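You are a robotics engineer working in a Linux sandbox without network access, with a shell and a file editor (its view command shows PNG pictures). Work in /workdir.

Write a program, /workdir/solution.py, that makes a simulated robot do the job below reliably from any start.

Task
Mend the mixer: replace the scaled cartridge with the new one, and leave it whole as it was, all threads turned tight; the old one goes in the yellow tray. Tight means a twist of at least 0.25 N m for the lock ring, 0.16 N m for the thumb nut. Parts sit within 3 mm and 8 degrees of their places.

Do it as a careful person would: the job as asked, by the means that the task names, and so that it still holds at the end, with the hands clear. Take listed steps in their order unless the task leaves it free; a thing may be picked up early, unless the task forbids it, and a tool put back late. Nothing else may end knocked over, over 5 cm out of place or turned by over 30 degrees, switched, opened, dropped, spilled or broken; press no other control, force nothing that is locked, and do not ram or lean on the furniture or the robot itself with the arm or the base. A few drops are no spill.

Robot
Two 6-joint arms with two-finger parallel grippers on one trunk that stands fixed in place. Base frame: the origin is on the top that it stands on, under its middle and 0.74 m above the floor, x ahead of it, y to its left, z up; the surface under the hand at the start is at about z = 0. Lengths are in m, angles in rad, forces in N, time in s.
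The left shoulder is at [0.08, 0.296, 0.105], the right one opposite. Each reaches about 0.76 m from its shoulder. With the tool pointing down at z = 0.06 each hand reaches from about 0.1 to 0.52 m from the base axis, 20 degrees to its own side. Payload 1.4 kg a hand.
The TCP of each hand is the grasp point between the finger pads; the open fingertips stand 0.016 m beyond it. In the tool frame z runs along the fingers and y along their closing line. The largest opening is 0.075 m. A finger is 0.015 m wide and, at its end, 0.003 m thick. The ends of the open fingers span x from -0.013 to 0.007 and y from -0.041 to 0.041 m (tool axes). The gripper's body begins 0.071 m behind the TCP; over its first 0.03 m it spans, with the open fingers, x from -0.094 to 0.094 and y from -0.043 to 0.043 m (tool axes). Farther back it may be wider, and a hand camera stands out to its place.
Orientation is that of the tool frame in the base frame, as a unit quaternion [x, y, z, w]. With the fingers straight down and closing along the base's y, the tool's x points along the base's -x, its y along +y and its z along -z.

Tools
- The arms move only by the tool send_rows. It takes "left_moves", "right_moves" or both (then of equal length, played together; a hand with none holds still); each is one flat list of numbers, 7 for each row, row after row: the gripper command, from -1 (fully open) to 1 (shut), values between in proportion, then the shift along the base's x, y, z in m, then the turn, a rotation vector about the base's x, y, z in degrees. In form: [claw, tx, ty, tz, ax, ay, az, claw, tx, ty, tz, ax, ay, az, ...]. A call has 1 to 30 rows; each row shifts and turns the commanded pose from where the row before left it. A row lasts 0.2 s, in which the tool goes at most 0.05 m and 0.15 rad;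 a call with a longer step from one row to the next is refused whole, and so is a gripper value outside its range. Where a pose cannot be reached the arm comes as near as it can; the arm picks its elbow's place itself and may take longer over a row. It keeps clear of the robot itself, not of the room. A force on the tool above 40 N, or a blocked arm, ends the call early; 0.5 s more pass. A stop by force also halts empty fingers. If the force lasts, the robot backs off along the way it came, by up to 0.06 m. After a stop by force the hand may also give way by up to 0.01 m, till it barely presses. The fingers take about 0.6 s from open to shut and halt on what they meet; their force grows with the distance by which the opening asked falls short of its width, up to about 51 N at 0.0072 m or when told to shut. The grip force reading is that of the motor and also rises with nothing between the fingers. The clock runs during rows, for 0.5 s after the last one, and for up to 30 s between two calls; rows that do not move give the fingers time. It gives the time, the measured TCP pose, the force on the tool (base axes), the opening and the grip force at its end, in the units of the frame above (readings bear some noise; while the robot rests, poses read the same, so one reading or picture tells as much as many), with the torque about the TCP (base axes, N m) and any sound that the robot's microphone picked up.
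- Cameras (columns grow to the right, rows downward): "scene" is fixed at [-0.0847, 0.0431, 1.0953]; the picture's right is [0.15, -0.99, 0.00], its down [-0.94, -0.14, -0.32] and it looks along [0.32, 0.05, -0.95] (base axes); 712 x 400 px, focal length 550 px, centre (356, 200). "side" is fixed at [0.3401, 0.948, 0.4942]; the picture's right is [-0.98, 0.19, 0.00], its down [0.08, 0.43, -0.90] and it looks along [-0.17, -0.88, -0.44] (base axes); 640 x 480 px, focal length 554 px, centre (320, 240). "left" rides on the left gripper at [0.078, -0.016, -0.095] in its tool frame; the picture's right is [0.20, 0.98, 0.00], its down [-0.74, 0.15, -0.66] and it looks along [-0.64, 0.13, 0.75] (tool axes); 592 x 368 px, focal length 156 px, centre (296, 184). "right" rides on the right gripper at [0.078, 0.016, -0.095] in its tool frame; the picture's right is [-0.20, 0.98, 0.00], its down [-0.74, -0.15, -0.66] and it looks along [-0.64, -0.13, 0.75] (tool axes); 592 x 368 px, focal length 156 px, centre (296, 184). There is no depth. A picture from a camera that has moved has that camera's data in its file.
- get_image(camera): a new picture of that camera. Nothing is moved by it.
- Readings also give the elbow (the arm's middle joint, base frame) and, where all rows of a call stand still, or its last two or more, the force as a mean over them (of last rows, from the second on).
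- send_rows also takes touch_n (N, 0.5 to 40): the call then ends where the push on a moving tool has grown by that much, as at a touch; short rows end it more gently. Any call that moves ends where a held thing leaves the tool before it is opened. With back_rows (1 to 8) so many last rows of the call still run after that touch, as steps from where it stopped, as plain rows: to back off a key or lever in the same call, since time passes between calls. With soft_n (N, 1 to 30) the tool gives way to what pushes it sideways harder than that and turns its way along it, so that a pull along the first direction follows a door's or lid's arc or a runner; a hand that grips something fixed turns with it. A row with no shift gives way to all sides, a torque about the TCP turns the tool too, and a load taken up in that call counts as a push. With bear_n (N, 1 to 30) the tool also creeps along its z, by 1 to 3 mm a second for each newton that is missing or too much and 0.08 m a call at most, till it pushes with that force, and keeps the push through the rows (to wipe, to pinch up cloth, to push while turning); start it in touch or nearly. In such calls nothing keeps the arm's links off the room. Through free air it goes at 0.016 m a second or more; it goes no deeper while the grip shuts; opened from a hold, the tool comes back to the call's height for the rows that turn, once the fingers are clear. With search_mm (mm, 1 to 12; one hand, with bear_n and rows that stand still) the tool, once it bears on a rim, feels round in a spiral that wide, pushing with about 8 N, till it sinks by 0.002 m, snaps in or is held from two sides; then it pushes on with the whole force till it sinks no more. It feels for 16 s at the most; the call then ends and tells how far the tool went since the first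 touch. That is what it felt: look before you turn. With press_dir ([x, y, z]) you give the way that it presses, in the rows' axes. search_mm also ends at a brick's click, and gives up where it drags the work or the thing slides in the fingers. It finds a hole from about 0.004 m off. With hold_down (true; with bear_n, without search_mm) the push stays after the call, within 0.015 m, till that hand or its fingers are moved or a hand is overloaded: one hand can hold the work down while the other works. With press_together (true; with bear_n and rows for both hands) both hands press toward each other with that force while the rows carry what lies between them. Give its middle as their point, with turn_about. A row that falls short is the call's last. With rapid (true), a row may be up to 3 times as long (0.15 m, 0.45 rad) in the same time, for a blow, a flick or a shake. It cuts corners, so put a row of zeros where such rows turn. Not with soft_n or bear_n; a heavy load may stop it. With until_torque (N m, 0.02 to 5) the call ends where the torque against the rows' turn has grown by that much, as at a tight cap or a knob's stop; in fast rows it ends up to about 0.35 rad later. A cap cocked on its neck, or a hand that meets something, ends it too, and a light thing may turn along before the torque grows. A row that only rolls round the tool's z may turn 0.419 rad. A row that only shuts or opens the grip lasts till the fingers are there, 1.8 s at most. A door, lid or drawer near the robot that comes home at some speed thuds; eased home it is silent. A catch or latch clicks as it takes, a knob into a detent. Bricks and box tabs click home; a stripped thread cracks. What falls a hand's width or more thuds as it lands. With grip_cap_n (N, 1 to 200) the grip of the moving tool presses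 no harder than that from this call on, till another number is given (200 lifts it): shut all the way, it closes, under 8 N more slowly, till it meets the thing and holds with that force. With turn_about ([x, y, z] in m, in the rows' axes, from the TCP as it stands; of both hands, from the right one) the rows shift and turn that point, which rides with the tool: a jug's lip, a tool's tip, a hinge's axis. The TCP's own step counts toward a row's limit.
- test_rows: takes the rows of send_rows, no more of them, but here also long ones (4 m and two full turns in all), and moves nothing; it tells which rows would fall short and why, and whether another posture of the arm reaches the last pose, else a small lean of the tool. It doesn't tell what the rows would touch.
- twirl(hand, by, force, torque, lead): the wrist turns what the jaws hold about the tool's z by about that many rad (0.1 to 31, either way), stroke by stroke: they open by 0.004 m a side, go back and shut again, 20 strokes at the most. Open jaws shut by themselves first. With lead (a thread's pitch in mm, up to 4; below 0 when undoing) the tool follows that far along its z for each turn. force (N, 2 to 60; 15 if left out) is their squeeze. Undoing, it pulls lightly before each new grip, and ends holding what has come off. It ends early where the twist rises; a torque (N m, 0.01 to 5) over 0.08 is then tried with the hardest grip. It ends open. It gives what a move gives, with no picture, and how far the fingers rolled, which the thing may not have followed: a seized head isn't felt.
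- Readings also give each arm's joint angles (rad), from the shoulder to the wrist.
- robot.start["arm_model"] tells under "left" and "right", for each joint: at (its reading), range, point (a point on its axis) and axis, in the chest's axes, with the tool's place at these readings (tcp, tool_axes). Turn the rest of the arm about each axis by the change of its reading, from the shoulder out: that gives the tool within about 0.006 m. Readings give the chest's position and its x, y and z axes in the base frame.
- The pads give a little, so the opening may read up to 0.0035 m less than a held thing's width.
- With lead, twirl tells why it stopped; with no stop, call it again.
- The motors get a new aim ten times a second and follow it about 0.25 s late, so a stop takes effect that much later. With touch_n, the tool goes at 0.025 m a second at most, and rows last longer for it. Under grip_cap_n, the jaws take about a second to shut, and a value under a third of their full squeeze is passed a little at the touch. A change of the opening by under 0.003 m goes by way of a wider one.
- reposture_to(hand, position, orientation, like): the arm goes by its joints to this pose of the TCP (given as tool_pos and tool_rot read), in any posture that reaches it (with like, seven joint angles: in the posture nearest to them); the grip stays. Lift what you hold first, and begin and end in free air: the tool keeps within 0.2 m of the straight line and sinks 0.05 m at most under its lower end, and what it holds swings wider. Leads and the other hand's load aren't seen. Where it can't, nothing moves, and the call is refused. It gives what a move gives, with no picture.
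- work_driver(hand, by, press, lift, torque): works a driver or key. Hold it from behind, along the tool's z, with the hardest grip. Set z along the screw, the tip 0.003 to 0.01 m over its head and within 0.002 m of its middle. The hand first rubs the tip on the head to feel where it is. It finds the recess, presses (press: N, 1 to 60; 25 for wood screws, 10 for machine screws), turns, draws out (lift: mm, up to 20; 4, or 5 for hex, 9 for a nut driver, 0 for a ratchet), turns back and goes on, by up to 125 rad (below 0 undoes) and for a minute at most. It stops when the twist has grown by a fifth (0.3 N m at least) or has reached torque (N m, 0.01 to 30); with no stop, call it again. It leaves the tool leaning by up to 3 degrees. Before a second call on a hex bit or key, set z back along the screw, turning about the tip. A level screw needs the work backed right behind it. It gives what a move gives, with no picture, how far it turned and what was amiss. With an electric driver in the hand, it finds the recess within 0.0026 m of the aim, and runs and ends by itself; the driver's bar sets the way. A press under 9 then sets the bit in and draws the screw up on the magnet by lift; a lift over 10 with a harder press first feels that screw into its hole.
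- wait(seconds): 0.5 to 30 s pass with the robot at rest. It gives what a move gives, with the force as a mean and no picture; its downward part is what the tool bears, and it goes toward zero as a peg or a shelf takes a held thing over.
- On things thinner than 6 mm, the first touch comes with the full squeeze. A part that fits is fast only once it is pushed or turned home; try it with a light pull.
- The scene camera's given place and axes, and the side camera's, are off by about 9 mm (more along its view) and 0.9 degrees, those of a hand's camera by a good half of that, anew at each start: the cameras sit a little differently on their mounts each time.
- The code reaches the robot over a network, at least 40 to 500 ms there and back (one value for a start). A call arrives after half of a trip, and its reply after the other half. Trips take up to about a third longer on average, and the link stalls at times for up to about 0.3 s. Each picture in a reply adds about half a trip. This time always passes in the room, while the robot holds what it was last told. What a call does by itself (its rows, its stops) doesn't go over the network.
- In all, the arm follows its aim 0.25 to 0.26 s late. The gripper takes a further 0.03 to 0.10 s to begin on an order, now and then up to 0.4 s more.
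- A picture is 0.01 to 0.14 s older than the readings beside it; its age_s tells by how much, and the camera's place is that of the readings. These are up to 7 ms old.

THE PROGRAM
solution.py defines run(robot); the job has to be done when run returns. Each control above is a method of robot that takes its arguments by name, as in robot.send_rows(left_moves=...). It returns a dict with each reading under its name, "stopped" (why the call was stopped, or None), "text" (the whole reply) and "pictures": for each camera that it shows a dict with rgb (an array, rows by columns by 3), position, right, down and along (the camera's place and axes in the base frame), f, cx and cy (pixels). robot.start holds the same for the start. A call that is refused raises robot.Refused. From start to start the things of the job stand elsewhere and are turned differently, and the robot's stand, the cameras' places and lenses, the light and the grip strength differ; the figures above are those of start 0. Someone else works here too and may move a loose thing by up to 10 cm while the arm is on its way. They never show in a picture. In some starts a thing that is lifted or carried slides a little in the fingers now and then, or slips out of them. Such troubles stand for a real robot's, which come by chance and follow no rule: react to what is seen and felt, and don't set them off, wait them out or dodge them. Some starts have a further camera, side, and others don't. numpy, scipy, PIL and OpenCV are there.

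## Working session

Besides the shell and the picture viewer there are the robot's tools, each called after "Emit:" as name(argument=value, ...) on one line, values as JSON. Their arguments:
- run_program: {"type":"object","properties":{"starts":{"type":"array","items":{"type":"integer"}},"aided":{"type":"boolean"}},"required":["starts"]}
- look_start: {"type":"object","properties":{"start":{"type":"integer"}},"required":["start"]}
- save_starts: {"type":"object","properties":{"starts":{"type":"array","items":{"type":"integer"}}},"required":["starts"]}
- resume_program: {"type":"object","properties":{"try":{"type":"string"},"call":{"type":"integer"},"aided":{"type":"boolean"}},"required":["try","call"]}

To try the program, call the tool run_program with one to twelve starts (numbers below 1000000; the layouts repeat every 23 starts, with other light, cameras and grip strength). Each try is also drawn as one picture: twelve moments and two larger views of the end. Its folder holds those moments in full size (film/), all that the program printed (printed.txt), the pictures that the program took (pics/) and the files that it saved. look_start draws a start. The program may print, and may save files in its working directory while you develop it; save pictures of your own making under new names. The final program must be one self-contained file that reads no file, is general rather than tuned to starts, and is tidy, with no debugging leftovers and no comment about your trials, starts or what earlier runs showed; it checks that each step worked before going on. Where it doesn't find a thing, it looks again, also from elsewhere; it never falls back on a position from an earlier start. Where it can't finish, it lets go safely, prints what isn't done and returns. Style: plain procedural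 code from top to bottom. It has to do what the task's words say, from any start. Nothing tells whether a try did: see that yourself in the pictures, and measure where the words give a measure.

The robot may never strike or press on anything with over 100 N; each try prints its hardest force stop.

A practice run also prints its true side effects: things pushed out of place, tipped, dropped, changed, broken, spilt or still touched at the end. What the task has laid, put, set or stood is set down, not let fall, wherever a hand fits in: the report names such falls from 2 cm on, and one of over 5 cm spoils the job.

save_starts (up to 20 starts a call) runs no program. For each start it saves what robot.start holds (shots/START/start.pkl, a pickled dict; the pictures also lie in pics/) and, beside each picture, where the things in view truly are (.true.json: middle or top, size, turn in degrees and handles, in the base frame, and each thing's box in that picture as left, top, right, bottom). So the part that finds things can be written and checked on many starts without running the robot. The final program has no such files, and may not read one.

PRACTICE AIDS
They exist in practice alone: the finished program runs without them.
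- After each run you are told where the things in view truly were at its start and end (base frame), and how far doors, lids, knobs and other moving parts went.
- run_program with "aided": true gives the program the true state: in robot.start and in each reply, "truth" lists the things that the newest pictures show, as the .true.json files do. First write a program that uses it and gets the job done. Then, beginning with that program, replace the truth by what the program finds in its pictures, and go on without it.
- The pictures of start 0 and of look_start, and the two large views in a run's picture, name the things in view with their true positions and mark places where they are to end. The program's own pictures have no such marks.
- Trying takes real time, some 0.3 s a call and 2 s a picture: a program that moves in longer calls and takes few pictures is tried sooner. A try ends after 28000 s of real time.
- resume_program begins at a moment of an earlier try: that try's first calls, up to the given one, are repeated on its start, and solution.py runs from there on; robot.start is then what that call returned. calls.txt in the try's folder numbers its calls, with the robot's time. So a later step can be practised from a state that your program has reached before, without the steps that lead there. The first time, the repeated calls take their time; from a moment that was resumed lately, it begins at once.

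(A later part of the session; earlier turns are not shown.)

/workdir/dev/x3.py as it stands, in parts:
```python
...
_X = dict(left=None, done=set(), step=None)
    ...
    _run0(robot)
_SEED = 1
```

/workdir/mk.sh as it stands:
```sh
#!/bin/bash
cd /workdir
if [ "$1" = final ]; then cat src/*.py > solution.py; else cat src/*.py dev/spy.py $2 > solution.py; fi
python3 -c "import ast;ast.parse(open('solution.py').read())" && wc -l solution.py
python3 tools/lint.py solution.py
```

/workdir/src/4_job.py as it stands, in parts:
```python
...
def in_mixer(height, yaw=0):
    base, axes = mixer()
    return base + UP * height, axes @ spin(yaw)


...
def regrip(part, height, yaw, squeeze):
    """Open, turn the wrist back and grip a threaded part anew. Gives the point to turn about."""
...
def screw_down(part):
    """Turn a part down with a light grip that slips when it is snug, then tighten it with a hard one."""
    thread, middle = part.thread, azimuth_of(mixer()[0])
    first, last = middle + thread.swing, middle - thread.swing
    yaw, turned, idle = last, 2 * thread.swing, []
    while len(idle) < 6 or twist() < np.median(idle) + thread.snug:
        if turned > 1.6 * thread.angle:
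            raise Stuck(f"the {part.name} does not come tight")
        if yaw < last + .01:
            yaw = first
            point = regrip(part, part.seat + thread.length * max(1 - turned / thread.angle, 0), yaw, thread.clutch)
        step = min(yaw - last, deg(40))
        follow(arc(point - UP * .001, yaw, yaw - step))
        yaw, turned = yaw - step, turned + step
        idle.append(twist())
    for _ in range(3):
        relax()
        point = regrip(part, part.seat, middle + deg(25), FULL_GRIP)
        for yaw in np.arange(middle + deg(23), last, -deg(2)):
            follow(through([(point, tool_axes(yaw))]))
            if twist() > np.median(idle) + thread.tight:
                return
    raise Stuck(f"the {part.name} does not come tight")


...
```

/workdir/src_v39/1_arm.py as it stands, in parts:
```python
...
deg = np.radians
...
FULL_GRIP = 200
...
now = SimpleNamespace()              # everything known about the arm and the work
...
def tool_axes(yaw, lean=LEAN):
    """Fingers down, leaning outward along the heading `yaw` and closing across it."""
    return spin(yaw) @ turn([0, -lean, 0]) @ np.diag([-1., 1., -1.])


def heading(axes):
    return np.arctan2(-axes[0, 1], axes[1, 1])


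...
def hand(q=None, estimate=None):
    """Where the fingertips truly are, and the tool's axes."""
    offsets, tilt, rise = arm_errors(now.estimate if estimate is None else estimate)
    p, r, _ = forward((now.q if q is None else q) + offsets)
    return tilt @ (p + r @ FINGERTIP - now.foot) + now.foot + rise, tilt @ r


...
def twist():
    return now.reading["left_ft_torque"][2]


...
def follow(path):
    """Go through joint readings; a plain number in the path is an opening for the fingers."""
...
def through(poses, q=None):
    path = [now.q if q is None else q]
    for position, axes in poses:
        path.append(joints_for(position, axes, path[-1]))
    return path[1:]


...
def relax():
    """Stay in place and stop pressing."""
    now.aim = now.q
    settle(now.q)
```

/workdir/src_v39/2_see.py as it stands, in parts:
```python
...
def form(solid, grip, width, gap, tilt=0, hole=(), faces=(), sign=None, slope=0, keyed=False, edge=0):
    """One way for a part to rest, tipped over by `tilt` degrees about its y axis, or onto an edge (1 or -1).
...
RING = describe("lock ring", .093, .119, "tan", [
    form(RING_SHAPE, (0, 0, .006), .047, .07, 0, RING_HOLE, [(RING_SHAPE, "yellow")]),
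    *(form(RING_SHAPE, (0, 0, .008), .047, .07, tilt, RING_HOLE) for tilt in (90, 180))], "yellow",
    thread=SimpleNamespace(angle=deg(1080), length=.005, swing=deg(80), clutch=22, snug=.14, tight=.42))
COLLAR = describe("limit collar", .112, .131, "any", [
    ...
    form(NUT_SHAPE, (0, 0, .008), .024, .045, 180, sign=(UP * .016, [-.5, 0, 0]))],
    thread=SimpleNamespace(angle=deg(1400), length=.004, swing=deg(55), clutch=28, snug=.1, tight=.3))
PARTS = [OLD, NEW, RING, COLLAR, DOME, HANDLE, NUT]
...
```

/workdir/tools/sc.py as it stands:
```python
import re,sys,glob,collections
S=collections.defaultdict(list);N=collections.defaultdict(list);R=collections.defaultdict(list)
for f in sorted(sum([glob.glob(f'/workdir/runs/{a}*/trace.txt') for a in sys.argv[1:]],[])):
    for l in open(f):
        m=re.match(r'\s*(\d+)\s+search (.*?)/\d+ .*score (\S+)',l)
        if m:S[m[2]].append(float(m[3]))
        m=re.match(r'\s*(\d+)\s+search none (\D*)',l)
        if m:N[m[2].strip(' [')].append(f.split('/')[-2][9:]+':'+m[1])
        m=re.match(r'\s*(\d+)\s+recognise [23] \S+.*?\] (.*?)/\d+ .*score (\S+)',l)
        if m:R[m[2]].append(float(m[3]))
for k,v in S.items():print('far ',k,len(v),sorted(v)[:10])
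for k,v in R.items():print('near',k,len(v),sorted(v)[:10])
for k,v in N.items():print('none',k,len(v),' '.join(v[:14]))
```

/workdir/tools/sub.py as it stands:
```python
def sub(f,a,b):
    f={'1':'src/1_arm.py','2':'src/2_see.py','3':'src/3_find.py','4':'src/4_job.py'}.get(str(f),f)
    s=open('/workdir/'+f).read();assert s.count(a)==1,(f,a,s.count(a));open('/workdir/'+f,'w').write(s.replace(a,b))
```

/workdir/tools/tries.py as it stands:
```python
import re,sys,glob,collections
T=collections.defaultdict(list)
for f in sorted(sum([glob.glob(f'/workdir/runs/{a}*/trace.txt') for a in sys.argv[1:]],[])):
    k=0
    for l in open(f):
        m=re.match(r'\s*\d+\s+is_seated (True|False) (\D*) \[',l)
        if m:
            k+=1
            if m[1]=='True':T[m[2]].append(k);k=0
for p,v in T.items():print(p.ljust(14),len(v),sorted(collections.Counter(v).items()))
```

Emit:
run_program(starts=[2024,2025,2026,2027,2028,2029,2030,2031,2032,2033,2034,3010], aided=true)

```text
start 2024: the program ran to its end; ended at 1621 s after 906 calls; force stops 0; side effects: none; picture: runs/041_start2024/film.png
truly, at the start (base frame, m): new cartridge middle [0.136, 0.072, 0.043], turned 43.0 degrees; mixer handle middle [0.208, 0.2, 0.136], turned -90.0 degrees; cover dome middle [0.24, 0.2, 0.109], turned -90.0 degrees; thumb nut middle [0.24, 0.2, 0.154], turned -90.0 degrees; yellow tray top [0.35, 0.03, 0.004], turned -160.0 degrees; leaflet middle [0.476, 0.382, 0.133], turned -74.0 degrees; scrap tray middle [0.35, 0.03, 0.013], turned -160.0 degrees
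truly, at the end (base frame, m): new cartridge middle [0.239, 0.2, 0.113], turned -89.0 degrees; mixer handle middle [0.209, 0.2, 0.136], turned -89.0 degrees; cover dome middle [0.24, 0.2, 0.109], turned -91.0 degrees; thumb nut middle [0.24, 0.2, 0.154], turned 4.0 degrees; scaled cartridge middle [0.356, 0.03, 0.047], turned -103.0 degrees; yellow tray top [0.351, 0.03, 0.004], turned -160.0 degrees; leaflet middle [0.476, 0.382, 0.133], turned -74.0 degrees
given thumb nut peak -0.22 after -0.1
given lock ring peak -0.25 after -0.11
mine lock ring peak -0.51 after -0.12
mine thumb nut peak -0.34 after -0.15
The mixer is mended.

start 2025: the program ran to its end; ended at 1485 s after 861 calls; force stops 0; side effects: none; picture: runs/041_start2025/film.png
truly, at the start (base frame, m): new cartridge middle [0.16, 0.007, 0.043], turned -179.0 degrees; mixer handle middle [0.308, 0.15, 0.136], turned -90.0 degrees; cover dome middle [0.34, 0.15, 0.109], turned -90.0 degrees; thumb nut middle [0.34, 0.15, 0.154], turned -90.0 degrees; yellow tray top [0.227, -0.153, 0.004], turned -1.0 degrees; scrap tray middle [0.227, -0.153, 0.013], turned -1.0 degrees; leaflet middle [0.63, 0.463, 0.133], turned -89.0 degrees
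truly, at the end (base frame, m): mixer handle middle [0.308, 0.15, 0.136], turned -89.0 degrees; cover dome middle [0.34, 0.15, 0.109], turned -93.0 degrees; thumb nut middle [0.34, 0.15, 0.154], turned 6.0 degrees; scaled cartridge middle [0.226, -0.15, 0.047], turned -131.0 degrees; yellow tray top [0.227, -0.153, 0.004], turned -1.0 degrees; scrap tray middle [0.227, -0.153, 0.013], turned -1.0 degrees
given thumb nut peak -0.23 after -0.11
given lock ring peak -0.24 after -0.1
mine lock ring peak -0.55 after -0.11
mine thumb nut peak -0.41 after -0.12
The mixer is mended.

start 2026: the program ran to its end; ended at 1358 s after 868 calls; force stops 0; side effects: none; picture: runs/041_start2026/film.png
truly, at the start (base frame, m): new cartridge middle [0.253, 0.122, 0.043], turned -122.0 degrees; mixer handle middle [0.309, 0.256, 0.136], turned -103.0 degrees; cover dome middle [0.34, 0.25, 0.109], turned -90.0 degrees; thumb nut middle [0.34, 0.25, 0.154], turned -93.0 degrees; yellow tray top [0.334, -0.095, 0.004], turned -52.0 degrees; scrap tray middle [0.334, -0.095, 0.013], turned -52.0 degrees; leaflet middle [0.604, 0.61, 0.133], turned -103.0 degrees
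truly, at the end (base frame, m): new cartridge middle [0.338, 0.25, 0.113], turned -92.0 degrees; mixer handle middle [0.309, 0.25, 0.136], turned -92.0 degrees; cover dome middle [0.34, 0.25, 0.109], turned -90.0 degrees; thumb nut middle [0.34, 0.25, 0.154], turned -2.0 degrees; scaled cartridge middle [0.334, -0.092, 0.047], turned -140.0 degrees; yellow tray top [0.335, -0.095, 0.004], turned -52.0 degrees; scrap tray middle [0.335, -0.095, 0.013], turned -52.0 degrees
given thumb nut peak -0.2 after -0.12
given lock ring peak -0.27 after -0.13
mine lock ring peak -0.65 after -0.13
mine thumb nut peak -0.41 after -0.16
The mixer is mended.

start 2027: the program ran to its end; ended at 1516 s after 888 calls; force stops 0; side effects: none; picture: runs/041_start2027/film.png
truly, at the start (base frame, m): new cartridge middle [0.159, 0.041, 0.043], turned 97.0 degrees; mixer handle middle [0.258, 0.15, 0.136], turned -90.0 degrees; cover dome middle [0.29, 0.15, 0.109], turned -90.0 degrees; thumb nut middle [0.29, 0.15, 0.154], turned -90.0 degrees; yellow tray top [0.172, -0.124, 0.004], turned -125.0 degrees; leaflet middle [0.463, 0.473, 0.133], turned -89.0 degrees; scrap tray middle [0.172, -0.124, 0.013], turned -125.0 degrees
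truly, at the end (base frame, m): new cartridge middle [0.289, 0.15, 0.113], turned -90.0 degrees; mixer handle middle [0.259, 0.15, 0.136], turned -90.0 degrees; cover dome middle [0.29, 0.15, 0.109], turned -94.0 degrees; thumb nut middle [0.29, 0.15, 0.154], turned 1.0 degrees; scaled cartridge middle [0.174, -0.128, 0.047], turned -131.0 degrees; yellow tray top [0.172, -0.124, 0.004], turned -125.0 degrees; leaflet middle [0.463, 0.473, 0.133], turned -89.0 degrees; scrap tray middle [0.172, -0.124, 0.013], turned -125.0 degrees
given thumb nut peak -0.23 after -0.1
given lock ring peak -0.3 after -0.11
mine lock ring peak -0.52 after -0.11
mine thumb nut peak -0.36 after -0.13
The mixer is mended.

start 2028: the program ran to its end; ended at 1424 s after 912 calls; force stops 0; side effects: none; picture: runs/041_start2028/film.png
truly, at the start (base frame, m): new cartridge middle [0.268, 0.161, 0.043], turned 77.0 degrees; mixer handle middle [0.309, 0.256, 0.136], turned -103.0 degrees; cover dome middle [0.34, 0.25, 0.109], turned -90.0 degrees; thumb nut middle [0.34, 0.25, 0.154], turned -93.0 degrees; yellow tray top [0.274, 0.046, 0.004], turned -85.0 degrees; scrap tray middle [0.274, 0.046, 0.013], turned -85.0 degrees; leaflet middle [0.643, 0.561, 0.133], turned -96.0 degrees
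truly, at the end (base frame, m): new cartridge middle [0.339, 0.251, 0.113], turned -91.0 degrees; mixer handle middle [0.309, 0.251, 0.136], turned -91.0 degrees; cover dome middle [0.34, 0.25, 0.109], turned -93.0 degrees; thumb nut middle [0.34, 0.25, 0.154], turned -103.0 degrees; scaled cartridge middle [0.276, 0.04, 0.047], turned -133.0 degrees; yellow tray top [0.274, 0.046, 0.004], turned -85.0 degrees
given thumb nut peak -0.2 after -0.09
given lock ring peak -0.26 after -0.1
mine lock ring peak -0.53 after -0.09
mine thumb nut peak -0.38 after -0.16
The mixer is mended.

start 2029: the program ran to its end; ended at 1573 s after 889 calls; force stops 0; side effects: none; picture: runs/041_start2029/film.png
truly, at the start (base frame, m): new cartridge middle [0.153, 0.063, 0.043], turned 59.0 degrees; mixer handle middle [0.258, 0.15, 0.136], turned -90.0 degrees; cover dome middle [0.29, 0.15, 0.109], turned -90.0 degrees; thumb nut middle [0.29, 0.15, 0.154], turned -90.0 degrees; yellow tray top [0.283, -0.192, 0.004], turned -70.0 degrees; leaflet middle [0.577, 0.334, 0.133], turned -78.0 degrees; scrap tray middle [0.283, -0.192, 0.013], turned -70.0 degrees
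truly, at the end (base frame, m): new cartridge middle [0.289, 0.15, 0.113], turned -88.0 degrees; mixer handle middle [0.259, 0.149, 0.136], turned -88.0 degrees; cover dome middle [0.29, 0.15, 0.109], turned -92.0 degrees; thumb nut middle [0.29, 0.15, 0.154], turned 3.0 degrees; scaled cartridge middle [0.286, -0.188, 0.047], turned -121.0 degrees; yellow tray top [0.283, -0.192, 0.004], turned -70.0 degrees; scrap tray middle [0.283, -0.192, 0.013], turned -70.0 degrees
given thumb nut peak -0.23 after -0.14
given lock ring peak -0.27 after -0.12
mine lock ring peak -0.49 after -0.11
mine thumb nut peak -0.39 after -0.15
The mixer is mended.

start 2030: the program ran to its end; ended at 1515 s after 881 calls; force stops 0; side effects: none; picture: runs/041_start2030/film.png
truly, at the start (base frame, m): new cartridge middle [0.163, 0.121, 0.043], turned -105.0 degrees; mixer handle middle [0.258, 0.15, 0.136], turned -90.0 degrees; cover dome middle [0.29, 0.15, 0.109], turned -90.0 degrees; thumb nut middle [0.29, 0.15, 0.154], turned -90.0 degrees; yellow tray top [0.143, -0.083, 0.004], turned -14.0 degrees; leaflet middle [0.502, 0.412, 0.133], turned -72.0 degrees; scrap tray middle [0.143, -0.083, 0.013], turned -14.0 degrees
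truly, at the end (base frame, m): new cartridge middle [0.289, 0.15, 0.113], turned -91.0 degrees; mixer handle middle [0.259, 0.151, 0.136], turned -91.0 degrees; cover dome middle [0.29, 0.15, 0.109], turned -94.0 degrees; thumb nut middle [0.29, 0.15, 0.154], turned 6.0 degrees; scaled cartridge middle [0.144, -0.085, 0.047], turned -133.0 degrees; yellow tray top [0.143, -0.083, 0.004], turned -14.0 degrees; leaflet middle [0.502, 0.412, 0.133], turned -72.0 degrees; scrap tray middle [0.143, -0.083, 0.013], turned -14.0 degrees
given thumb nut peak -0.21 after -0.1
given lock ring peak -0.23 after -0.1
mine lock ring peak -0.41 after -0.11
mine thumb nut peak -0.38 after -0.14
The mixer is mended.

start 2031: the program ran to its end; ended at 1450 s after 914 calls; force stops 0; side effects: none; picture: runs/041_start2031/film.png
truly, at the start (base frame, m): new cartridge middle [0.191, 0.152, 0.043], turned -133.0 degrees; mixer handle middle [0.258, 0.2, 0.136], turned -90.0 degrees; cover dome middle [0.29, 0.2, 0.109], turned -90.0 degrees; thumb nut middle [0.29, 0.2, 0.154], turned -90.0 degrees; yellow tray top [0.194, -0.118, 0.004], turned -104.0 degrees; leaflet middle [0.57, 0.496, 0.133], turned -104.0 degrees; scrap tray middle [0.194, -0.118, 0.013], turned -104.0 degrees
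truly, at the end (base frame, m): new cartridge middle [0.288, 0.2, 0.113], turned -93.0 degrees; mixer handle middle [0.258, 0.201, 0.136], turned -91.0 degrees; cover dome middle [0.29, 0.2, 0.109], turned -91.0 degrees; thumb nut middle [0.29, 0.2, 0.154], turned 1.0 degrees; scaled cartridge middle [0.194, -0.119, 0.047], turned -139.0 degrees; yellow tray top [0.194, -0.118, 0.004], turned -104.0 degrees; scrap tray middle [0.194, -0.118, 0.013], turned -104.0 degrees; leaflet middle [0.57, 0.496, 0.133], turned -104.0 degrees
given thumb nut peak -0.24 after -0.12
given lock ring peak -0.25 after -0.11
mine lock ring peak -0.46 after -0.13
mine thumb nut peak -0.42 after -0.15
The mixer is mended.

start 2032: the program ran to its end; ended at 1393 s after 885 calls; force stops 0; side effects: none; picture: runs/041_start2032/film.png
truly, at the start (base frame, m): new cartridge middle [0.303, -0.066, 0.043], turned 37.0 degrees; mixer handle middle [0.308, 0.2, 0.136], turned -90.0 degrees; cover dome middle [0.34, 0.2, 0.109], turned -90.0 degrees; thumb nut middle [0.34, 0.2, 0.154], turned -90.0 degrees; yellow tray top [0.226, 0.095, 0.004], turned 6.0 degrees; leaflet middle [0.559, 0.448, 0.133], turned -92.0 degrees; scrap tray middle [0.226, 0.095, 0.013], turned 6.0 degrees
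truly, at the end (base frame, m): new cartridge middle [0.338, 0.2, 0.113], turned -89.0 degrees; mixer handle middle [0.308, 0.2, 0.136], turned -90.0 degrees; cover dome middle [0.34, 0.2, 0.109], turned -92.0 degrees; thumb nut middle [0.34, 0.2, 0.154], turned 5.0 degrees; scaled cartridge middle [0.228, 0.095, 0.047], turned -120.0 degrees; yellow tray top [0.226, 0.095, 0.004], turned 6.0 degrees; leaflet middle [0.559, 0.448, 0.133], turned -92.0 degrees
given thumb nut peak -0.22 after -0.08
given lock ring peak -0.27 after -0.1
mine lock ring peak -0.5 after -0.11
mine thumb nut peak -0.35 after -0.1
The mixer is mended.

start 2033: the program ran to its end; ended at 1384 s after 912 calls; force stops 0; side effects: none; picture: runs/041_start2033/film.png
truly, at the start (base frame, m): new cartridge middle [0.15, 0.11, 0.043], turned 139.0 degrees; mixer handle middle [0.308, 0.15, 0.136], turned -90.0 degrees; cover dome middle [0.34, 0.15, 0.109], turned -90.0 degrees; thumb nut middle [0.34, 0.15, 0.154], turned -90.0 degrees; yellow tray top [0.263, -0.071, 0.004], turned -100.0 degrees; leaflet middle [0.506, 0.518, 0.133], turned -88.0 degrees; scrap tray middle [0.263, -0.071, 0.013], turned -100.0 degrees
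truly, at the end (base frame, m): new cartridge middle [0.339, 0.151, 0.113], turned -91.0 degrees; mixer handle middle [0.309, 0.151, 0.136], turned -91.0 degrees; cover dome middle [0.34, 0.15, 0.109], turned -93.0 degrees; thumb nut middle [0.34, 0.15, 0.154], turned 0.0 degrees; scaled cartridge middle [0.265, -0.072, 0.047], turned -121.0 degrees; yellow tray top [0.263, -0.071, 0.004], turned -100.0 degrees; leaflet middle [0.506, 0.518, 0.133], turned -88.0 degrees; scrap tray middle [0.263, -0.071, 0.013], turned -100.0 degrees
given thumb nut peak -0.23 after -0.1
given lock ring peak -0.24 after -0.08
mine lock ring peak -0.48 after -0.1
mine thumb nut peak -0.36 after -0.13
The mixer is mended.

start 2034: the program ran to its end; ended at 1398 s after 909 calls; force stops 0; side effects: none; picture: runs/041_start2034/film.png
truly, at the start (base frame, m): new cartridge middle [0.154, 0.024, 0.043], turned -135.0 degrees; mixer handle middle [0.258, 0.2, 0.136], turned -90.0 degrees; cover dome middle [0.29, 0.2, 0.109], turned -90.0 degrees; thumb nut middle [0.29, 0.2, 0.154], turned -90.0 degrees; yellow tray top [0.307, -0.107, 0.004], turned -69.0 degrees; leaflet middle [0.604, 0.383, 0.133], turned -88.0 degrees; scrap tray middle [0.307, -0.107, 0.013], turned -69.0 degrees
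truly, at the end (base frame, m): new cartridge middle [0.289, 0.2, 0.113], turned -87.0 degrees; mixer handle middle [0.259, 0.199, 0.136], turned -88.0 degrees; cover dome middle [0.29, 0.2, 0.109], turned -92.0 degrees; thumb nut middle [0.29, 0.2, 0.154], turned -6.0 degrees; scaled cartridge middle [0.311, -0.104, 0.047], turned -124.0 degrees; yellow tray top [0.307, -0.107, 0.004], turned -69.0 degrees; scrap tray middle [0.307, -0.107, 0.013], turned -69.0 degrees
given thumb nut peak -0.23 after -0.09
given lock ring peak -0.26 after -0.12
mine lock ring peak -0.55 after -0.13
mine thumb nut peak -0.38 after -0.14
The mixer is mended.

start 3010: the program ran to its end; ended at 1516 s after 866 calls; force stops 0; side effects: none; picture: runs/041_start3010/film.png
truly, at the start (base frame, m): new cartridge middle [0.191, -0.061, 0.043], turned -66.0 degrees; mixer handle middle [0.308, 0.15, 0.136], turned -90.0 degrees; cover dome middle [0.34, 0.15, 0.109], turned -90.0 degrees; thumb nut middle [0.34, 0.15, 0.154], turned -90.0 degrees; yellow tray top [0.356, -0.067, 0.004], turned -129.0 degrees; leaflet middle [0.569, 0.373, 0.133], turned -86.0 degrees; scrap tray middle [0.356, -0.067, 0.013], turned -129.0 degrees
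truly, at the end (base frame, m): new cartridge middle [0.338, 0.15, 0.113], turned -89.0 degrees; mixer handle middle [0.309, 0.15, 0.136], turned -89.0 degrees; cover dome middle [0.34, 0.15, 0.109], turned -91.0 degrees; thumb nut middle [0.34, 0.15, 0.154], turned 2.0 degrees; scaled cartridge middle [0.361, -0.068, 0.047], turned -112.0 degrees; yellow tray top [0.356, -0.067, 0.004], turned -129.0 degrees
given thumb nut peak -0.21 after -0.12
given lock ring peak -0.25 after -0.1
mine lock ring peak -0.58 after -0.11
mine thumb nut peak -0.36 after -0.12
The mixer is mended.
```

```bash
cd /workdir && for s in 2030 2031 2024 2033 2027; do grep -h "screw_down Tz\|BREAK mine" runs/041_start$s/trace.txt | python3 -c "
import sys,re
for l in sys.stdin:
    v=eval(l[l.index('['):]);print('$s',l.split()[1:4] if 'BREAK' in l else 'tighten',v[:24] if 'BREAK' in l else v[-12:])
"; done; python3 tools/tries.py 041; python3 tools/sc.py 041
```

```text
2030 tighten [0.06, 0.09, 0.06, 0.14, 0.12, 0.14, 0.12, 0.11, 0.17, 0.36, 0.33, 0.55]
2030 ['BREAK', 'mine', 'lock'] [-0.14, -0.29, -0.38, -0.41, -0.37, -0.34, -0.26, -0.21, -0.19, -0.18, -0.16, -0.14, -0.16, -0.12, -0.11, -0.12, -0.11, -0.09, -0.12, -0.09, -0.09, -0.11, -0.13, -0.14]
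2030 tighten [0.11, 0.15, 0.08, 0.11, 0.08, 0.09, 0.22, 0.27, 0.29, 0.32, 0.36, 0.42]
2030 ['BREAK', 'mine', 'thumb'] [-0.22, -0.3, -0.38, -0.33, -0.3, -0.28, -0.23, -0.22, -0.25, -0.2, -0.23, -0.22, -0.17, -0.19, -0.18, -0.14, -0.14, -0.12, -0.14, -0.16, -0.15, -0.14, -0.12, -0.13]
2031 tighten [0.12, 0.07, 0.15, 0.07, 0.14, 0.12, 0.12, 0.17, 0.06, 0.42, 0.31, 0.59]
2031 ['BREAK', 'mine', 'lock'] [-0.26, -0.32, -0.46, -0.44, -0.39, -0.35, -0.3, -0.25, -0.24, -0.2, -0.2, -0.18, -0.13, -0.13, -0.13, -0.14, -0.12, -0.09, -0.13, -0.16, -0.13, -0.13, -0.12, -0.14]
2031 tighten [0.08, 0.11, 0.08, 0.14, 0.08, 0.05, 0.32, 0.27, 0.37, 0.37, 0.38, 0.46]
2031 ['BREAK', 'mine', 'thumb'] [-0.25, -0.33, -0.42, -0.36, -0.39, -0.35, -0.36, -0.33, -0.31, -0.27, -0.27, -0.23, -0.26, -0.19, -0.19, -0.19, -0.2, -0.21, -0.1, -0.19, -0.14, -0.15, -0.15, -0.11]
2024 tighten [0.09, 0.17, 0.14, 0.15, 0.13, 0.15, 0.07, 0.12, 0.27, 0.31, 0.54, 0.63]
2024 ['BREAK', 'mine', 'lock'] [-0.25, -0.35, -0.47, -0.51, -0.47, -0.37, -0.3, -0.32, -0.21, -0.17, -0.21, -0.19, -0.23, -0.16, -0.15, -0.14, -0.12, -0.13, -0.15, -0.12, -0.14, -0.07, -0.08, -0.16]
2024 tighten [0.1, 0.07, 0.13, 0.11, 0.12, 0.12, 0.24, 0.29, 0.34, 0.35, 0.39, 0.45]
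2024 ['BREAK', 'mine', 'thumb'] [-0.23, -0.27, -0.34, -0.34, -0.34, -0.3, -0.29, -0.29, -0.27, -0.21, -0.22, -0.22, -0.22, -0.18, -0.16, -0.15, -0.16, -0.12, -0.16, -0.15, -0.13, -0.16, -0.15, -0.14]
2033 tighten [0.1, 0.12, 0.1, 0.1, 0.12, 0.09, 0.07, 0.09, 0.29, 0.43, 0.43, 0.6]
2033 ['BREAK', 'mine', 'lock'] [-0.16, -0.29, -0.48, -0.45, -0.38, -0.34, -0.29, -0.23, -0.21, -0.22, -0.19, -0.18, -0.16, -0.12, -0.12, -0.11, -0.15, -0.07, -0.08, -0.1, -0.08, -0.12, -0.09, -0.1]
2033 tighten [0.1, 0.1, 0.07, 0.09, 0.1, 0.1, 0.25, 0.31, 0.29, 0.36, 0.39, 0.46]
2033 ['BREAK', 'mine', 'thumb'] [-0.17, -0.36, -0.35, -0.32, -0.34, -0.32, -0.26, -0.27, -0.25, -0.23, -0.23, -0.18, -0.17, -0.15, -0.17, -0.2, -0.14, -0.14, -0.13, -0.14, -0.14, -0.12, -0.11, -0.13]
2027 tighten [0.08, 0.07, 0.12, 0.11, 0.06, 0.11, 0.06, 0.07, 0.09, 0.28, 0.34, 0.62]
2027 ['BREAK', 'mine', 'lock'] [-0.23, -0.39, -0.5, -0.52, -0.44, -0.36, -0.34, -0.26, -0.21, -0.23, -0.2, -0.19, -0.16, -0.15, -0.15, -0.16, -0.14, -0.11, -0.09, -0.13, -0.11, -0.11, -0.07, -0.12]
2027 tighten [0.1, 0.11, 0.09, 0.08, 0.09, 0.09, 0.08, 0.28, 0.3, 0.36, 0.39, 0.41]
2027 ['BREAK', 'mine', 'thumb'] [-0.22, -0.23, -0.33, -0.32, -0.33, -0.36, -0.3, -0.3, -0.24, -0.28, -0.22, -0.23, -0.2, -0.18, -0.23, -0.2, -0.16, -0.1, -0.17, -0.13, -0.15, -0.12, -0.13, -0.13]
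new cartridge  12 [(1, 11), (3, 1)]
lock ring      12 [(1, 10), (2, 2)]
limit collar   12 [(1, 9), (3, 3)]
cover dome     12 [(1, 12)]
handle         12 [(1, 11), (2, 1)]
thumb nut      12 [(1, 11), (3, 1)]
far  new cartridge 28 [0.86, 0.9, 0.92, 0.93, 0.94, 0.94, 0.94, 0.95, 0.95, 0.95]
far  lock ring 12 [0.78, 0.79, 0.82, 0.82, 0.83, 0.83, 0.83, 0.84, 0.84, 0.85]
far  limit collar 12 [0.73, 0.73, 0.74, 0.74, 0.74, 0.75, 0.75, 0.76, 0.77, 0.77]
far  cover dome 12 [0.81, 0.82, 0.82, 0.82, 0.83, 0.84, 0.84, 0.85, 0.85, 0.85]
far  handle 12 [0.91, 0.92, 0.93, 0.94, 0.94, 0.95, 0.96, 0.97, 0.97, 0.97]
far  thumb nut 14 [0.89, 0.9, 0.92, 0.92, 0.92, 0.92, 0.93, 0.93, 0.94, 0.94]
near new cartridge 13 [0.82, 0.91, 0.94, 0.95, 0.95, 0.95, 0.95, 0.95, 0.95, 0.96]
near lock ring 12 [0.79, 0.85, 0.85, 0.86, 0.87, 0.88, 0.89, 0.9, 0.9, 0.9]
near limit collar 12 [0.79, 0.83, 0.86, 0.87, 0.88, 0.89, 0.89, 0.9, 0.9, 0.9]
near cover dome 12 [0.82, 0.85, 0.86, 0.86, 0.86, 0.86, 0.86, 0.87, 0.87, 0.88]
near handle 12 [0.92, 0.93, 0.94, 0.94, 0.95, 0.95, 0.96, 0.96, 0.96, 0.97]
near thumb nut 14 [0.25, 0.27, 0.83, 0.94, 0.94, 0.95, 0.95, 0.95, 0.95, 0.95]
none thumb nut 1 2031:723
none new cartridge 5 2032:360 2032:363 2032:366 2032:369 2032:372
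```

```bash
cd /workdir && python3 - <<'E'
exec(open('/workdir/tools/sub.py').read())
sub(4,'''    for _ in range(3):
        relax()
        point = regrip(part, part.seat, middle + deg(25), FULL_GRIP)''','''    for share in (1, .9, .8):
        relax()
        point = regrip(part, part.seat, middle + deg(25), FULL_GRIP)''')
sub(4,'''            if twist() > np.median(idle) + thread.tight:''','''            if twist() > np.median(idle) + share * thread.tight:''')
sub(2,'tight=.42','tight=.48')
sub(2,'tight=.3)','tight=.35)')
E
cat > dev/x9.py <<'E'


# ---- experiment: how much the ring bears
_screw0 = screw_down
def screw_down(part):
    _screw0(part)
    if part is RING and _X["rng"].random() < .35:
        point, yaw, out = in_mixer(part.seat)[0] + part.form.grip, heading(hand()[1]), []
        now.heard = ""
        for k in range(1, 9):
            follow(through([(point, tool_axes(yaw - deg(2) * k))])); out.append(twist())
        print("OVER", out, "crack" in now.heard)
E
sed -i 's/_SEED = 1/_SEED = 2/' dev/x3.py; cat dev/x3.py dev/x9.py > /tmp/x.py; ./mk.sh dev /tmp/x.py
```

```text
1777 solution.py
undefined: [] unused: []
call unused locals {'cam'}
```

Emit:
run_program(starts=[2049,2050,2051,2052,2054,2055,2057,2058,2062,2065,2066,2068], aided=true)

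```text
start 2049: the program ran to its end; ended at 336 s after 197 calls; force stops 0; side effects: none; picture: runs/042_start2049/film.png
truly, at the start (base frame, m): new cartridge middle [0.253, 0.122, 0.043], turned -122.0 degrees; mixer handle middle [0.309, 0.256, 0.136], turned -103.0 degrees; cover dome middle [0.34, 0.25, 0.109], turned -90.0 degrees; thumb nut middle [0.34, 0.25, 0.154], turned -93.0 degrees; yellow tray top [0.334, -0.095, 0.004], turned -52.0 degrees; scrap tray middle [0.334, -0.095, 0.013], turned -52.0 degrees; leaflet middle [0.604, 0.61, 0.133], turned -103.0 degrees
truly, at the end (base frame, m): new cartridge middle [0.253, 0.122, 0.043], turned -122.0 degrees; mixer handle middle [0.309, 0.255, 0.136], turned -99.0 degrees; cover dome middle [0.34, 0.25, 0.109], turned -90.0 degrees; thumb nut middle [0.103, 0.303, 0.012], turned -27.0 degrees; scaled cartridge middle [0.339, 0.25, 0.113], turned -95.0 degrees; yellow tray top [0.334, -0.095, 0.004], turned -52.0 degrees; scrap tray middle [0.334, -0.095, 0.013], turned -52.0 degrees
FORCED 126 thumb nut Mishap: the thumb nut slipped out of the fingers.
Stopped: the thumb nut is out of reach.
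Not done: remove the thumb nut, remove the handle, remove the cover dome, remove the limit collar, remove the lock ring, discard the old cartridge, put on the new cartridge, put on the lock ring, put on the limit collar, put on the cover dome, put on the handle, put on the thumb nut, straighten the handle.

start 2050: the program ran to its end; ended at 1961 s after 1186 calls; force stops 0; side effects: none; picture: runs/042_start2050/film.png
truly, at the start (base frame, m): new cartridge middle [0.159, 0.041, 0.043], turned 97.0 degrees; mixer handle middle [0.258, 0.15, 0.136], turned -90.0 degrees; cover dome middle [0.29, 0.15, 0.109], turned -90.0 degrees; thumb nut middle [0.29, 0.15, 0.154], turned -90.0 degrees; yellow tray top [0.172, -0.124, 0.004], turned -125.0 degrees; leaflet middle [0.463, 0.473, 0.133], turned -89.0 degrees; scrap tray middle [0.172, -0.124, 0.013], turned -125.0 degrees
truly, at the end (base frame, m): mixer handle middle [0.259, 0.15, 0.136], turned -90.0 degrees; cover dome middle [0.29, 0.15, 0.109], turned -65.0 degrees; thumb nut middle [0.29, 0.15, 0.154], turned -20.0 degrees; scaled cartridge middle [0.173, -0.127, 0.047], turned -131.0 degrees; yellow tray top [0.172, -0.124, 0.004], turned -125.0 degrees; leaflet middle [0.489, 0.475, 0.133], turned -83.0 degrees; scrap tray middle [0.172, -0.124, 0.013], turned -125.0 degrees
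FORCED 125 thumb nut Mishap: the thumb nut slipped out of the fingers.
FORCED 204 cover dome Mishap: the cover dome slipped out of the fingers.
FORCED 477 lock ring Mishap: the lock ring slipped out of the fingers.
FORCED 570 new cartridge Mishap: the new cartridge slipped out of the fingers.
FORCED 850 cover dome Mishap: the cover dome slipped out of the fingers.
The mixer is mended.

start 2051: the program ran to its end; ended at 961 s after 474 calls; force stops 0; side effects: mt old was dropped, not set down; picture: runs/042_start2051/film.png
truly, at the start (base frame, m): new cartridge middle [0.268, 0.161, 0.043], turned 77.0 degrees; mixer handle middle [0.309, 0.256, 0.136], turned -103.0 degrees; cover dome middle [0.34, 0.25, 0.109], turned -90.0 degrees; thumb nut middle [0.34, 0.25, 0.154], turned -93.0 degrees; yellow tray top [0.274, 0.046, 0.004], turned -85.0 degrees; scrap tray middle [0.274, 0.046, 0.013], turned -85.0 degrees; leaflet middle [0.643, 0.561, 0.133], turned -96.0 degrees
truly, at the end (base frame, m): new cartridge middle [0.268, 0.161, 0.043], turned 77.0 degrees; mixer handle middle [0.169, 0.636, 0.007], turned -18.0 degrees; cover dome middle [0.014, 0.624, 0.017], turned 20.0 degrees; thumb nut middle [0.111, 0.663, 0.008], turned 39.0 degrees; scaled cartridge middle [0.273, 0.073, 0.047], turned 176.0 degrees; yellow tray top [0.27, 0.049, 0.004], turned -85.0 degrees
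FORCED 126 thumb nut Mishap: the thumb nut slipped out of the fingers.
FORCED 188 handle Mishap: the handle slipped out of the fingers.
FORCED 245 cover dome Mishap: the cover dome slipped out of the fingers.
FORCED 304 limit collar Mishap: the limit collar slipped out of the fingers.
FORCED 450 old cartridge Mishap: the old cartridge slipped out of the fingers.
Stopped: the old cartridge is out of reach.
Not done: discard the old cartridge, put on the new cartridge, put on the lock ring, put on the limit collar, put on the cover dome, put on the handle, put on the thumb nut, straighten the handle.

start 2052: the program ran to its end; ended at 657 s after 375 calls; force stops 0; side effects: none; picture: runs/042_start2052/film.png
truly, at the start (base frame, m): new cartridge middle [0.153, 0.063, 0.043], turned 59.0 degrees; mixer handle middle [0.258, 0.15, 0.136], turned -90.0 degrees; cover dome middle [0.29, 0.15, 0.109], turned -90.0 degrees; thumb nut middle [0.29, 0.15, 0.154], turned -90.0 degrees; yellow tray top [0.283, -0.192, 0.004], turned -70.0 degrees; leaflet middle [0.577, 0.334, 0.133], turned -78.0 degrees; scrap tray middle [0.283, -0.192, 0.013], turned -70.0 degrees
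truly, at the end (base frame, m): new cartridge middle [0.153, 0.063, 0.043], turned 59.0 degrees; mixer handle middle [0.258, 0.15, 0.135], turned -90.0 degrees; cover dome middle [0.29, 0.15, 0.109], turned -90.0 degrees; thumb nut middle [0.312, 0.19, 0.03], turned -9.0 degrees; yellow tray top [0.283, -0.192, 0.004], turned -70.0 degrees; scrap tray middle [0.283, -0.192, 0.013], turned -70.0 degrees
FORCED 118 thumb nut Mishap: the thumb nut slipped out of the fingers.
Mishap: the thumb nut is not to be seen.
Mishap: the thumb nut is not to be seen.
Mishap: the thumb nut is not to be seen.
Mishap: the thumb nut is not to be seen.
Mishap: the thumb nut is not to be seen.
Mishap: the thumb nut is not to be seen.
Stopped: too many mishaps with the thumb nut.
Not done: remove the thumb nut, remove the handle, remove the cover dome, remove the limit collar, remove the lock ring, discard the old cartridge, put on the new cartridge, put on the lock ring, put on the limit collar, put on the cover dome, put on the handle, put on the thumb nut, straighten the handle.

start 2054: the program ran to its end; ended at 1126 s after 661 calls; force stops 0; side effects: none; picture: runs/042_start2054/film.png
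truly, at the start (base frame, m): new cartridge middle [0.191, 0.152, 0.043], turned -133.0 degrees; mixer handle middle [0.258, 0.2, 0.136], turned -90.0 degrees; cover dome middle [0.29, 0.2, 0.109], turned -90.0 degrees; thumb nut middle [0.29, 0.2, 0.154], turned -90.0 degrees; yellow tray top [0.194, -0.118, 0.004], turned -104.0 degrees; leaflet middle [0.57, 0.496, 0.133], turned -104.0 degrees; scrap tray middle [0.194, -0.118, 0.013], turned -104.0 degrees
truly, at the end (base frame, m): new cartridge middle [0.191, 0.152, 0.043], turned -133.0 degrees; limit collar middle [-0.011, 0.724, 0.005], turned 37.0 degrees; mixer handle middle [0.168, 0.63, 0.007], turned -18.0 degrees; lock ring middle [0.316, 0.275, 0.03], turned -101.0 degrees; cover dome middle [0.006, 0.625, 0.017], turned 34.0 degrees; thumb nut middle [0.102, 0.665, 0.008], turned 103.0 degrees; scaled cartridge middle [0.288, 0.2, 0.113], turned -90.0 degrees; yellow tray top [0.194, -0.118, 0.004], turned -104.0 degrees; scrap tray middle [0.194, -0.118, 0.013], turned -104.0 degrees; leaflet middle [0.57, 0.496, 0.133], turned -104.0 degrees
FORCED 121 thumb nut Mishap: the thumb nut slipped out of the fingers.
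FORCED 206 handle Mishap: the handle slipped out of the fingers.
FORCED 310 limit collar Mishap: the limit collar slipped out of the fingers.
FORCED 404 lock ring Mishap: the lock ring slipped out of the fingers.
Mishap: the lock ring is not to be seen.
Mishap: the lock ring is not to be seen.
Mishap: the lock ring is not to be seen.
Mishap: the lock ring is not to be seen.
Mishap: the lock ring is not to be seen.
Mishap: the lock ring is not to be seen.
Stopped: too many mishaps with the lock ring.
Not done: remove the lock ring, discard the old cartridge, put on the new cartridge, put on the lock ring, put on the limit collar, put on the cover dome, put on the handle, put on the thumb nut, straighten the handle.

start 2055: the program ran to its end; ended at 595 s after 383 calls; force stops 0; side effects: none; picture: runs/042_start2055/film.png
truly, at the start (base frame, m): new cartridge middle [0.303, -0.066, 0.043], turned 37.0 degrees; mixer handle middle [0.308, 0.2, 0.136], turned -90.0 degrees; cover dome middle [0.34, 0.2, 0.109], turned -90.0 degrees; thumb nut middle [0.34, 0.2, 0.154], turned -90.0 degrees; yellow tray top [0.226, 0.095, 0.004], turned 6.0 degrees; leaflet middle [0.559, 0.448, 0.133], turned -92.0 degrees; scrap tray middle [0.226, 0.095, 0.013], turned 6.0 degrees
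truly, at the end (base frame, m): new cartridge middle [0.303, -0.066, 0.043], turned 37.0 degrees; mixer handle middle [0.308, 0.2, 0.135], turned -90.0 degrees; cover dome middle [0.34, 0.2, 0.109], turned -90.0 degrees; thumb nut middle [0.328, 0.276, 0.03], turned -27.0 degrees; yellow tray top [0.226, 0.095, 0.004], turned 6.0 degrees; leaflet middle [0.559, 0.448, 0.133], turned -92.0 degrees
FORCED 126 thumb nut Mishap: the thumb nut slipped out of the fingers.
Mishap: the thumb nut is not to be seen.
Mishap: the thumb nut is not to be seen.
Mishap: the thumb nut is not to be seen.
Mishap: the thumb nut is not to be seen.
Mishap: the thumb nut is not to be seen.
Mishap: the thumb nut is not to be seen.
Stopped: too many mishaps with the thumb nut.
Not done: remove the thumb nut, remove the handle, remove the cover dome, remove the limit collar, remove the lock ring, discard the old cartridge, put on the new cartridge, put on the lock ring, put on the limit collar, put on the cover dome, put on the handle, put on the thumb nut, straighten the handle.

start 2057: the program ran to its end; ended at 2081 s after 1056 calls; force stops 0; side effects: none; picture: runs/042_start2057/film.png
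truly, at the start (base frame, m): new cartridge middle [0.154, 0.024, 0.043], turned -135.0 degrees; mixer handle middle [0.258, 0.2, 0.136], turned -90.0 degrees; cover dome middle [0.29, 0.2, 0.109], turned -90.0 degrees; thumb nut middle [0.29, 0.2, 0.154], turned -90.0 degrees; yellow tray top [0.307, -0.107, 0.004], turned -69.0 degrees; leaflet middle [0.604, 0.383, 0.133], turned -88.0 degrees; scrap tray middle [0.307, -0.107, 0.013], turned -69.0 degrees
truly, at the end (base frame, m): new cartridge middle [0.289, 0.2, 0.113], turned -93.0 degrees; mixer handle middle [0.259, 0.2, 0.136], turned -92.0 degrees; cover dome middle [0.29, 0.2, 0.109], turned -86.0 degrees; thumb nut middle [0.29, 0.2, 0.154], turned -26.0 degrees; scaled cartridge middle [0.309, -0.105, 0.047], turned -151.0 degrees; yellow tray top [0.307, -0.107, 0.004], turned -69.0 degrees; scrap tray middle [0.307, -0.107, 0.013], turned -69.0 degrees
FORCED 156 handle Mishap: the handle slipped out of the fingers.
FORCED 261 limit collar Mishap: the limit collar slipped out of the fingers.
FORCED 388 old cartridge Mishap: the old cartridge slipped out of the fingers.
Mishap: the old cartridge slipped out of the fingers.
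FORCED 511 new cartridge Mishap: the new cartridge slipped out of the fingers.
OVER [0.37, 0.59, 0.61, 0.64, 0.68, 0.73, 0.78, 0.87] False
FORCED 754 limit collar Mishap: the limit collar slipped out of the fingers.
The mixer is mended.

start 2058: the program ran to its end; ended at 2153 s after 1260 calls; force stops 0; side effects: none; picture: runs/042_start2058/film.png
truly, at the start (base frame, m): new cartridge middle [0.271, 0.016, 0.043], turned -73.0 degrees; mixer handle middle [0.308, 0.15, 0.136], turned -90.0 degrees; cover dome middle [0.34, 0.15, 0.109], turned -90.0 degrees; thumb nut middle [0.34, 0.15, 0.154], turned -90.0 degrees; yellow tray top [0.224, -0.082, 0.004], turned 175.0 degrees; scrap tray middle [0.224, -0.082, 0.013], turned 175.0 degrees; leaflet middle [0.488, 0.545, 0.133], turned -104.0 degrees
truly, at the end (base frame, m): new cartridge middle [0.339, 0.15, 0.113], turned -87.0 degrees; mixer handle middle [0.309, 0.149, 0.136], turned -87.0 degrees; cover dome middle [0.34, 0.15, 0.109], turned -73.0 degrees; thumb nut middle [0.34, 0.15, 0.154], turned 140.0 degrees; scaled cartridge middle [0.225, -0.082, 0.047], turned -129.0 degrees; yellow tray top [0.224, -0.082, 0.004], turned 175.0 degrees; leaflet middle [0.49, 0.546, 0.133], turned -103.0 degrees; scrap tray middle [0.224, -0.082, 0.013], turned 175.0 degrees
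FORCED 144 handle Mishap: the handle slipped out of the fingers.
FORCED 365 cover dome Mishap: the cover dome slipped out of the fingers.
FORCED 501 lock ring Mishap: the lock ring slipped out of the fingers.
FORCED 808 limit collar Mishap: the limit collar slipped out of the fingers.
FORCED 885 cover dome Mishap: the cover dome slipped out of the fingers.
FORCED 1010 thumb nut Mishap: the thumb nut slipped out of the fingers.
Mishap: the thumb nut slipped out of the fingers.
The mixer is mended.

start 2062: the program ran to its end; ended at 1807 s after 1012 calls; force stops 0; side effects: none; picture: runs/042_start2062/film.png
truly, at the start (base frame, m): new cartridge middle [0.192, 0.104, 0.043], turned 73.0 degrees; mixer handle middle [0.308, 0.15, 0.136], turned -90.0 degrees; cover dome middle [0.34, 0.15, 0.109], turned -90.0 degrees; thumb nut middle [0.34, 0.15, 0.154], turned -90.0 degrees; yellow tray top [0.336, -0.122, 0.004], turned -89.0 degrees; scrap tray middle [0.336, -0.122, 0.013], turned -89.0 degrees; leaflet middle [0.656, 0.384, 0.133], turned -94.0 degrees
truly, at the end (base frame, m): new cartridge middle [0.338, 0.15, 0.113], turned -90.0 degrees; mixer handle middle [0.308, 0.15, 0.136], turned -90.0 degrees; cover dome middle [0.34, 0.15, 0.109], turned -103.0 degrees; thumb nut middle [0.34, 0.15, 0.154], turned -23.0 degrees; scaled cartridge middle [0.336, -0.118, 0.047], turned -95.0 degrees; yellow tray top [0.336, -0.122, 0.004], turned -89.0 degrees; scrap tray middle [0.336, -0.122, 0.013], turned -89.0 degrees
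FORCED 120 thumb nut Mishap: the thumb nut slipped out of the fingers.
FORCED 204 cover dome Mishap: the cover dome slipped out of the fingers.
FORCED 356 old cartridge Mishap: the old cartridge slipped out of the fingers.
FORCED 615 limit collar Mishap: the limit collar slipped out of the fingers.
FORCED 735 handle Mishap: the handle slipped out of the fingers.
Mishap: the handle slipped out of the fingers.
Mishap: the handle slipped out of the fingers.
The mixer is mended.

start 2065: the program ran to its end; ended at 739 s after 412 calls; force stops 0; side effects: mt old was dropped, not set down; picture: runs/042_start2065/film.png
truly, at the start (base frame, m): new cartridge middle [0.229, 0.058, 0.043], turned 152.0 degrees; mixer handle middle [0.308, 0.15, 0.136], turned -90.0 degrees; cover dome middle [0.34, 0.15, 0.109], turned -90.0 degrees; thumb nut middle [0.34, 0.15, 0.154], turned -90.0 degrees; yellow tray top [0.338, -0.129, 0.004], turned -96.0 degrees; scrap tray middle [0.338, -0.129, 0.013], turned -96.0 degrees; leaflet middle [0.608, 0.369, 0.133], turned -106.0 degrees
truly, at the end (base frame, m): new cartridge middle [0.229, 0.058, 0.043], turned 152.0 degrees; limit collar middle [-0.01, 0.728, 0.005], turned 37.0 degrees; mixer handle middle [0.172, 0.637, 0.007], turned -18.0 degrees; cover dome middle [0.019, 0.63, 0.017], turned 36.0 degrees; thumb nut middle [0.104, 0.663, 0.008], turned 57.0 degrees; scaled cartridge middle [0.434, -0.099, 0.018], turned -159.0 degrees; yellow tray top [0.338, -0.129, 0.004], turned -96.0 degrees; scrap tray middle [0.338, -0.129, 0.013], turned -96.0 degrees
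FORCED 165 cover dome Mishap: the cover dome slipped out of the fingers.
Mishap: the limit collar slipped out of the fingers.
FORCED 336 lock ring Mishap: the lock ring slipped out of the fingers.
FORCED 401 old cartridge Mishap: the old cartridge slipped out of the fingers.
Stopped: the old cartridge is out of reach.
Not done: discard the old cartridge, put on the new cartridge, put on the lock ring, put on the limit collar, put on the cover dome, put on the handle, put on the thumb nut, straighten the handle.

start 2066: the program ran to its end; ended at 1072 s after 582 calls; force stops 0; side effects: none; picture: runs/042_start2066/film.png
truly, at the start (base frame, m): new cartridge middle [0.188, -0.01, 0.043], turned 117.0 degrees; mixer handle middle [0.308, 0.15, 0.136], turned -90.0 degrees; cover dome middle [0.34, 0.15, 0.109], turned -90.0 degrees; thumb nut middle [0.34, 0.15, 0.154], turned -90.0 degrees; yellow tray top [0.26, -0.167, 0.004], turned -58.0 degrees; scrap tray middle [0.26, -0.167, 0.013], turned -58.0 degrees; leaflet middle [0.607, 0.407, 0.133], turned -79.0 degrees
truly, at the end (base frame, m): new cartridge middle [0.188, -0.01, 0.043], turned 117.0 degrees; limit collar middle [0.34, 0.206, 0.027], turned -80.0 degrees; mixer handle middle [0.161, 0.613, 0.007], turned -20.0 degrees; lock ring middle [0.34, 0.15, 0.101], turned -90.0 degrees; cover dome middle [0.016, 0.626, 0.017], turned 34.0 degrees; thumb nut middle [0.087, 0.665, 0.008], turned -161.0 degrees; scaled cartridge middle [0.338, 0.15, 0.113], turned -90.0 degrees; yellow tray top [0.26, -0.167, 0.004], turned -58.0 degrees; scrap tray middle [0.26, -0.167, 0.013], turned -58.0 degrees
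FORCED 124 thumb nut Mishap: the thumb nut slipped out of the fingers.
FORCED 240 handle Mishap: the handle slipped out of the fingers.
FORCED 325 limit collar Mishap: the limit collar slipped out of the fingers.
Mishap: the limit collar is not to be seen.
Mishap: the limit collar is not to be seen.
Mishap: the limit collar is not to be seen.
Mishap: the limit collar is not to be seen.
Mishap: the limit collar is not to be seen.
Mishap: the limit collar is not to be seen.
Stopped: too many mishaps with the limit collar.
Not done: remove the limit collar, remove the lock ring, discard the old cartridge, put on the new cartridge, put on the lock ring, put on the limit collar, put on the cover dome, put on the handle, put on the thumb nut, straighten the handle.

start 2068: the program ran to its end; ended at 532 s after 265 calls; force stops 0; side effects: none; picture: runs/042_start2068/film.png
truly, at the start (base frame, m): new cartridge middle [0.2, -0.112, 0.043], turned -21.0 degrees; mixer handle middle [0.208, 0.1, 0.136], turned -90.0 degrees; cover dome middle [0.24, 0.1, 0.109], turned -90.0 degrees; thumb nut middle [0.24, 0.1, 0.154], turned -90.0 degrees; yellow tray top [0.367, -0.223, 0.004], turned -64.0 degrees; scrap tray middle [0.367, -0.223, 0.013], turned -64.0 degrees; leaflet middle [0.448, 0.475, 0.133], turned -88.0 degrees
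truly, at the end (base frame, m): new cartridge middle [0.2, -0.112, 0.043], turned -21.0 degrees; mixer handle middle [0.208, 0.1, 0.135], turned -90.0 degrees; cover dome middle [0.24, 0.1, 0.109], turned -90.0 degrees; thumb nut middle [0.37, 0.25, 0.008], turned 105.0 degrees; yellow tray top [0.367, -0.223, 0.004], turned -64.0 degrees; leaflet middle [0.448, 0.475, 0.133], turned -88.0 degrees; scrap tray middle [0.367, -0.223, 0.013], turned -64.0 degrees
FORCED 120 thumb nut Mishap: the thumb nut slipped out of the fingers.
Stopped: the thumb nut cannot be stood up.
Not done: remove the thumb nut, remove the handle, remove the cover dome, remove the limit collar, remove the lock ring, discard the old cartridge, put on the new cartridge, put on the lock ring, put on the limit collar, put on the cover dome, put on the handle, put on the thumb nut, straighten the handle.
```

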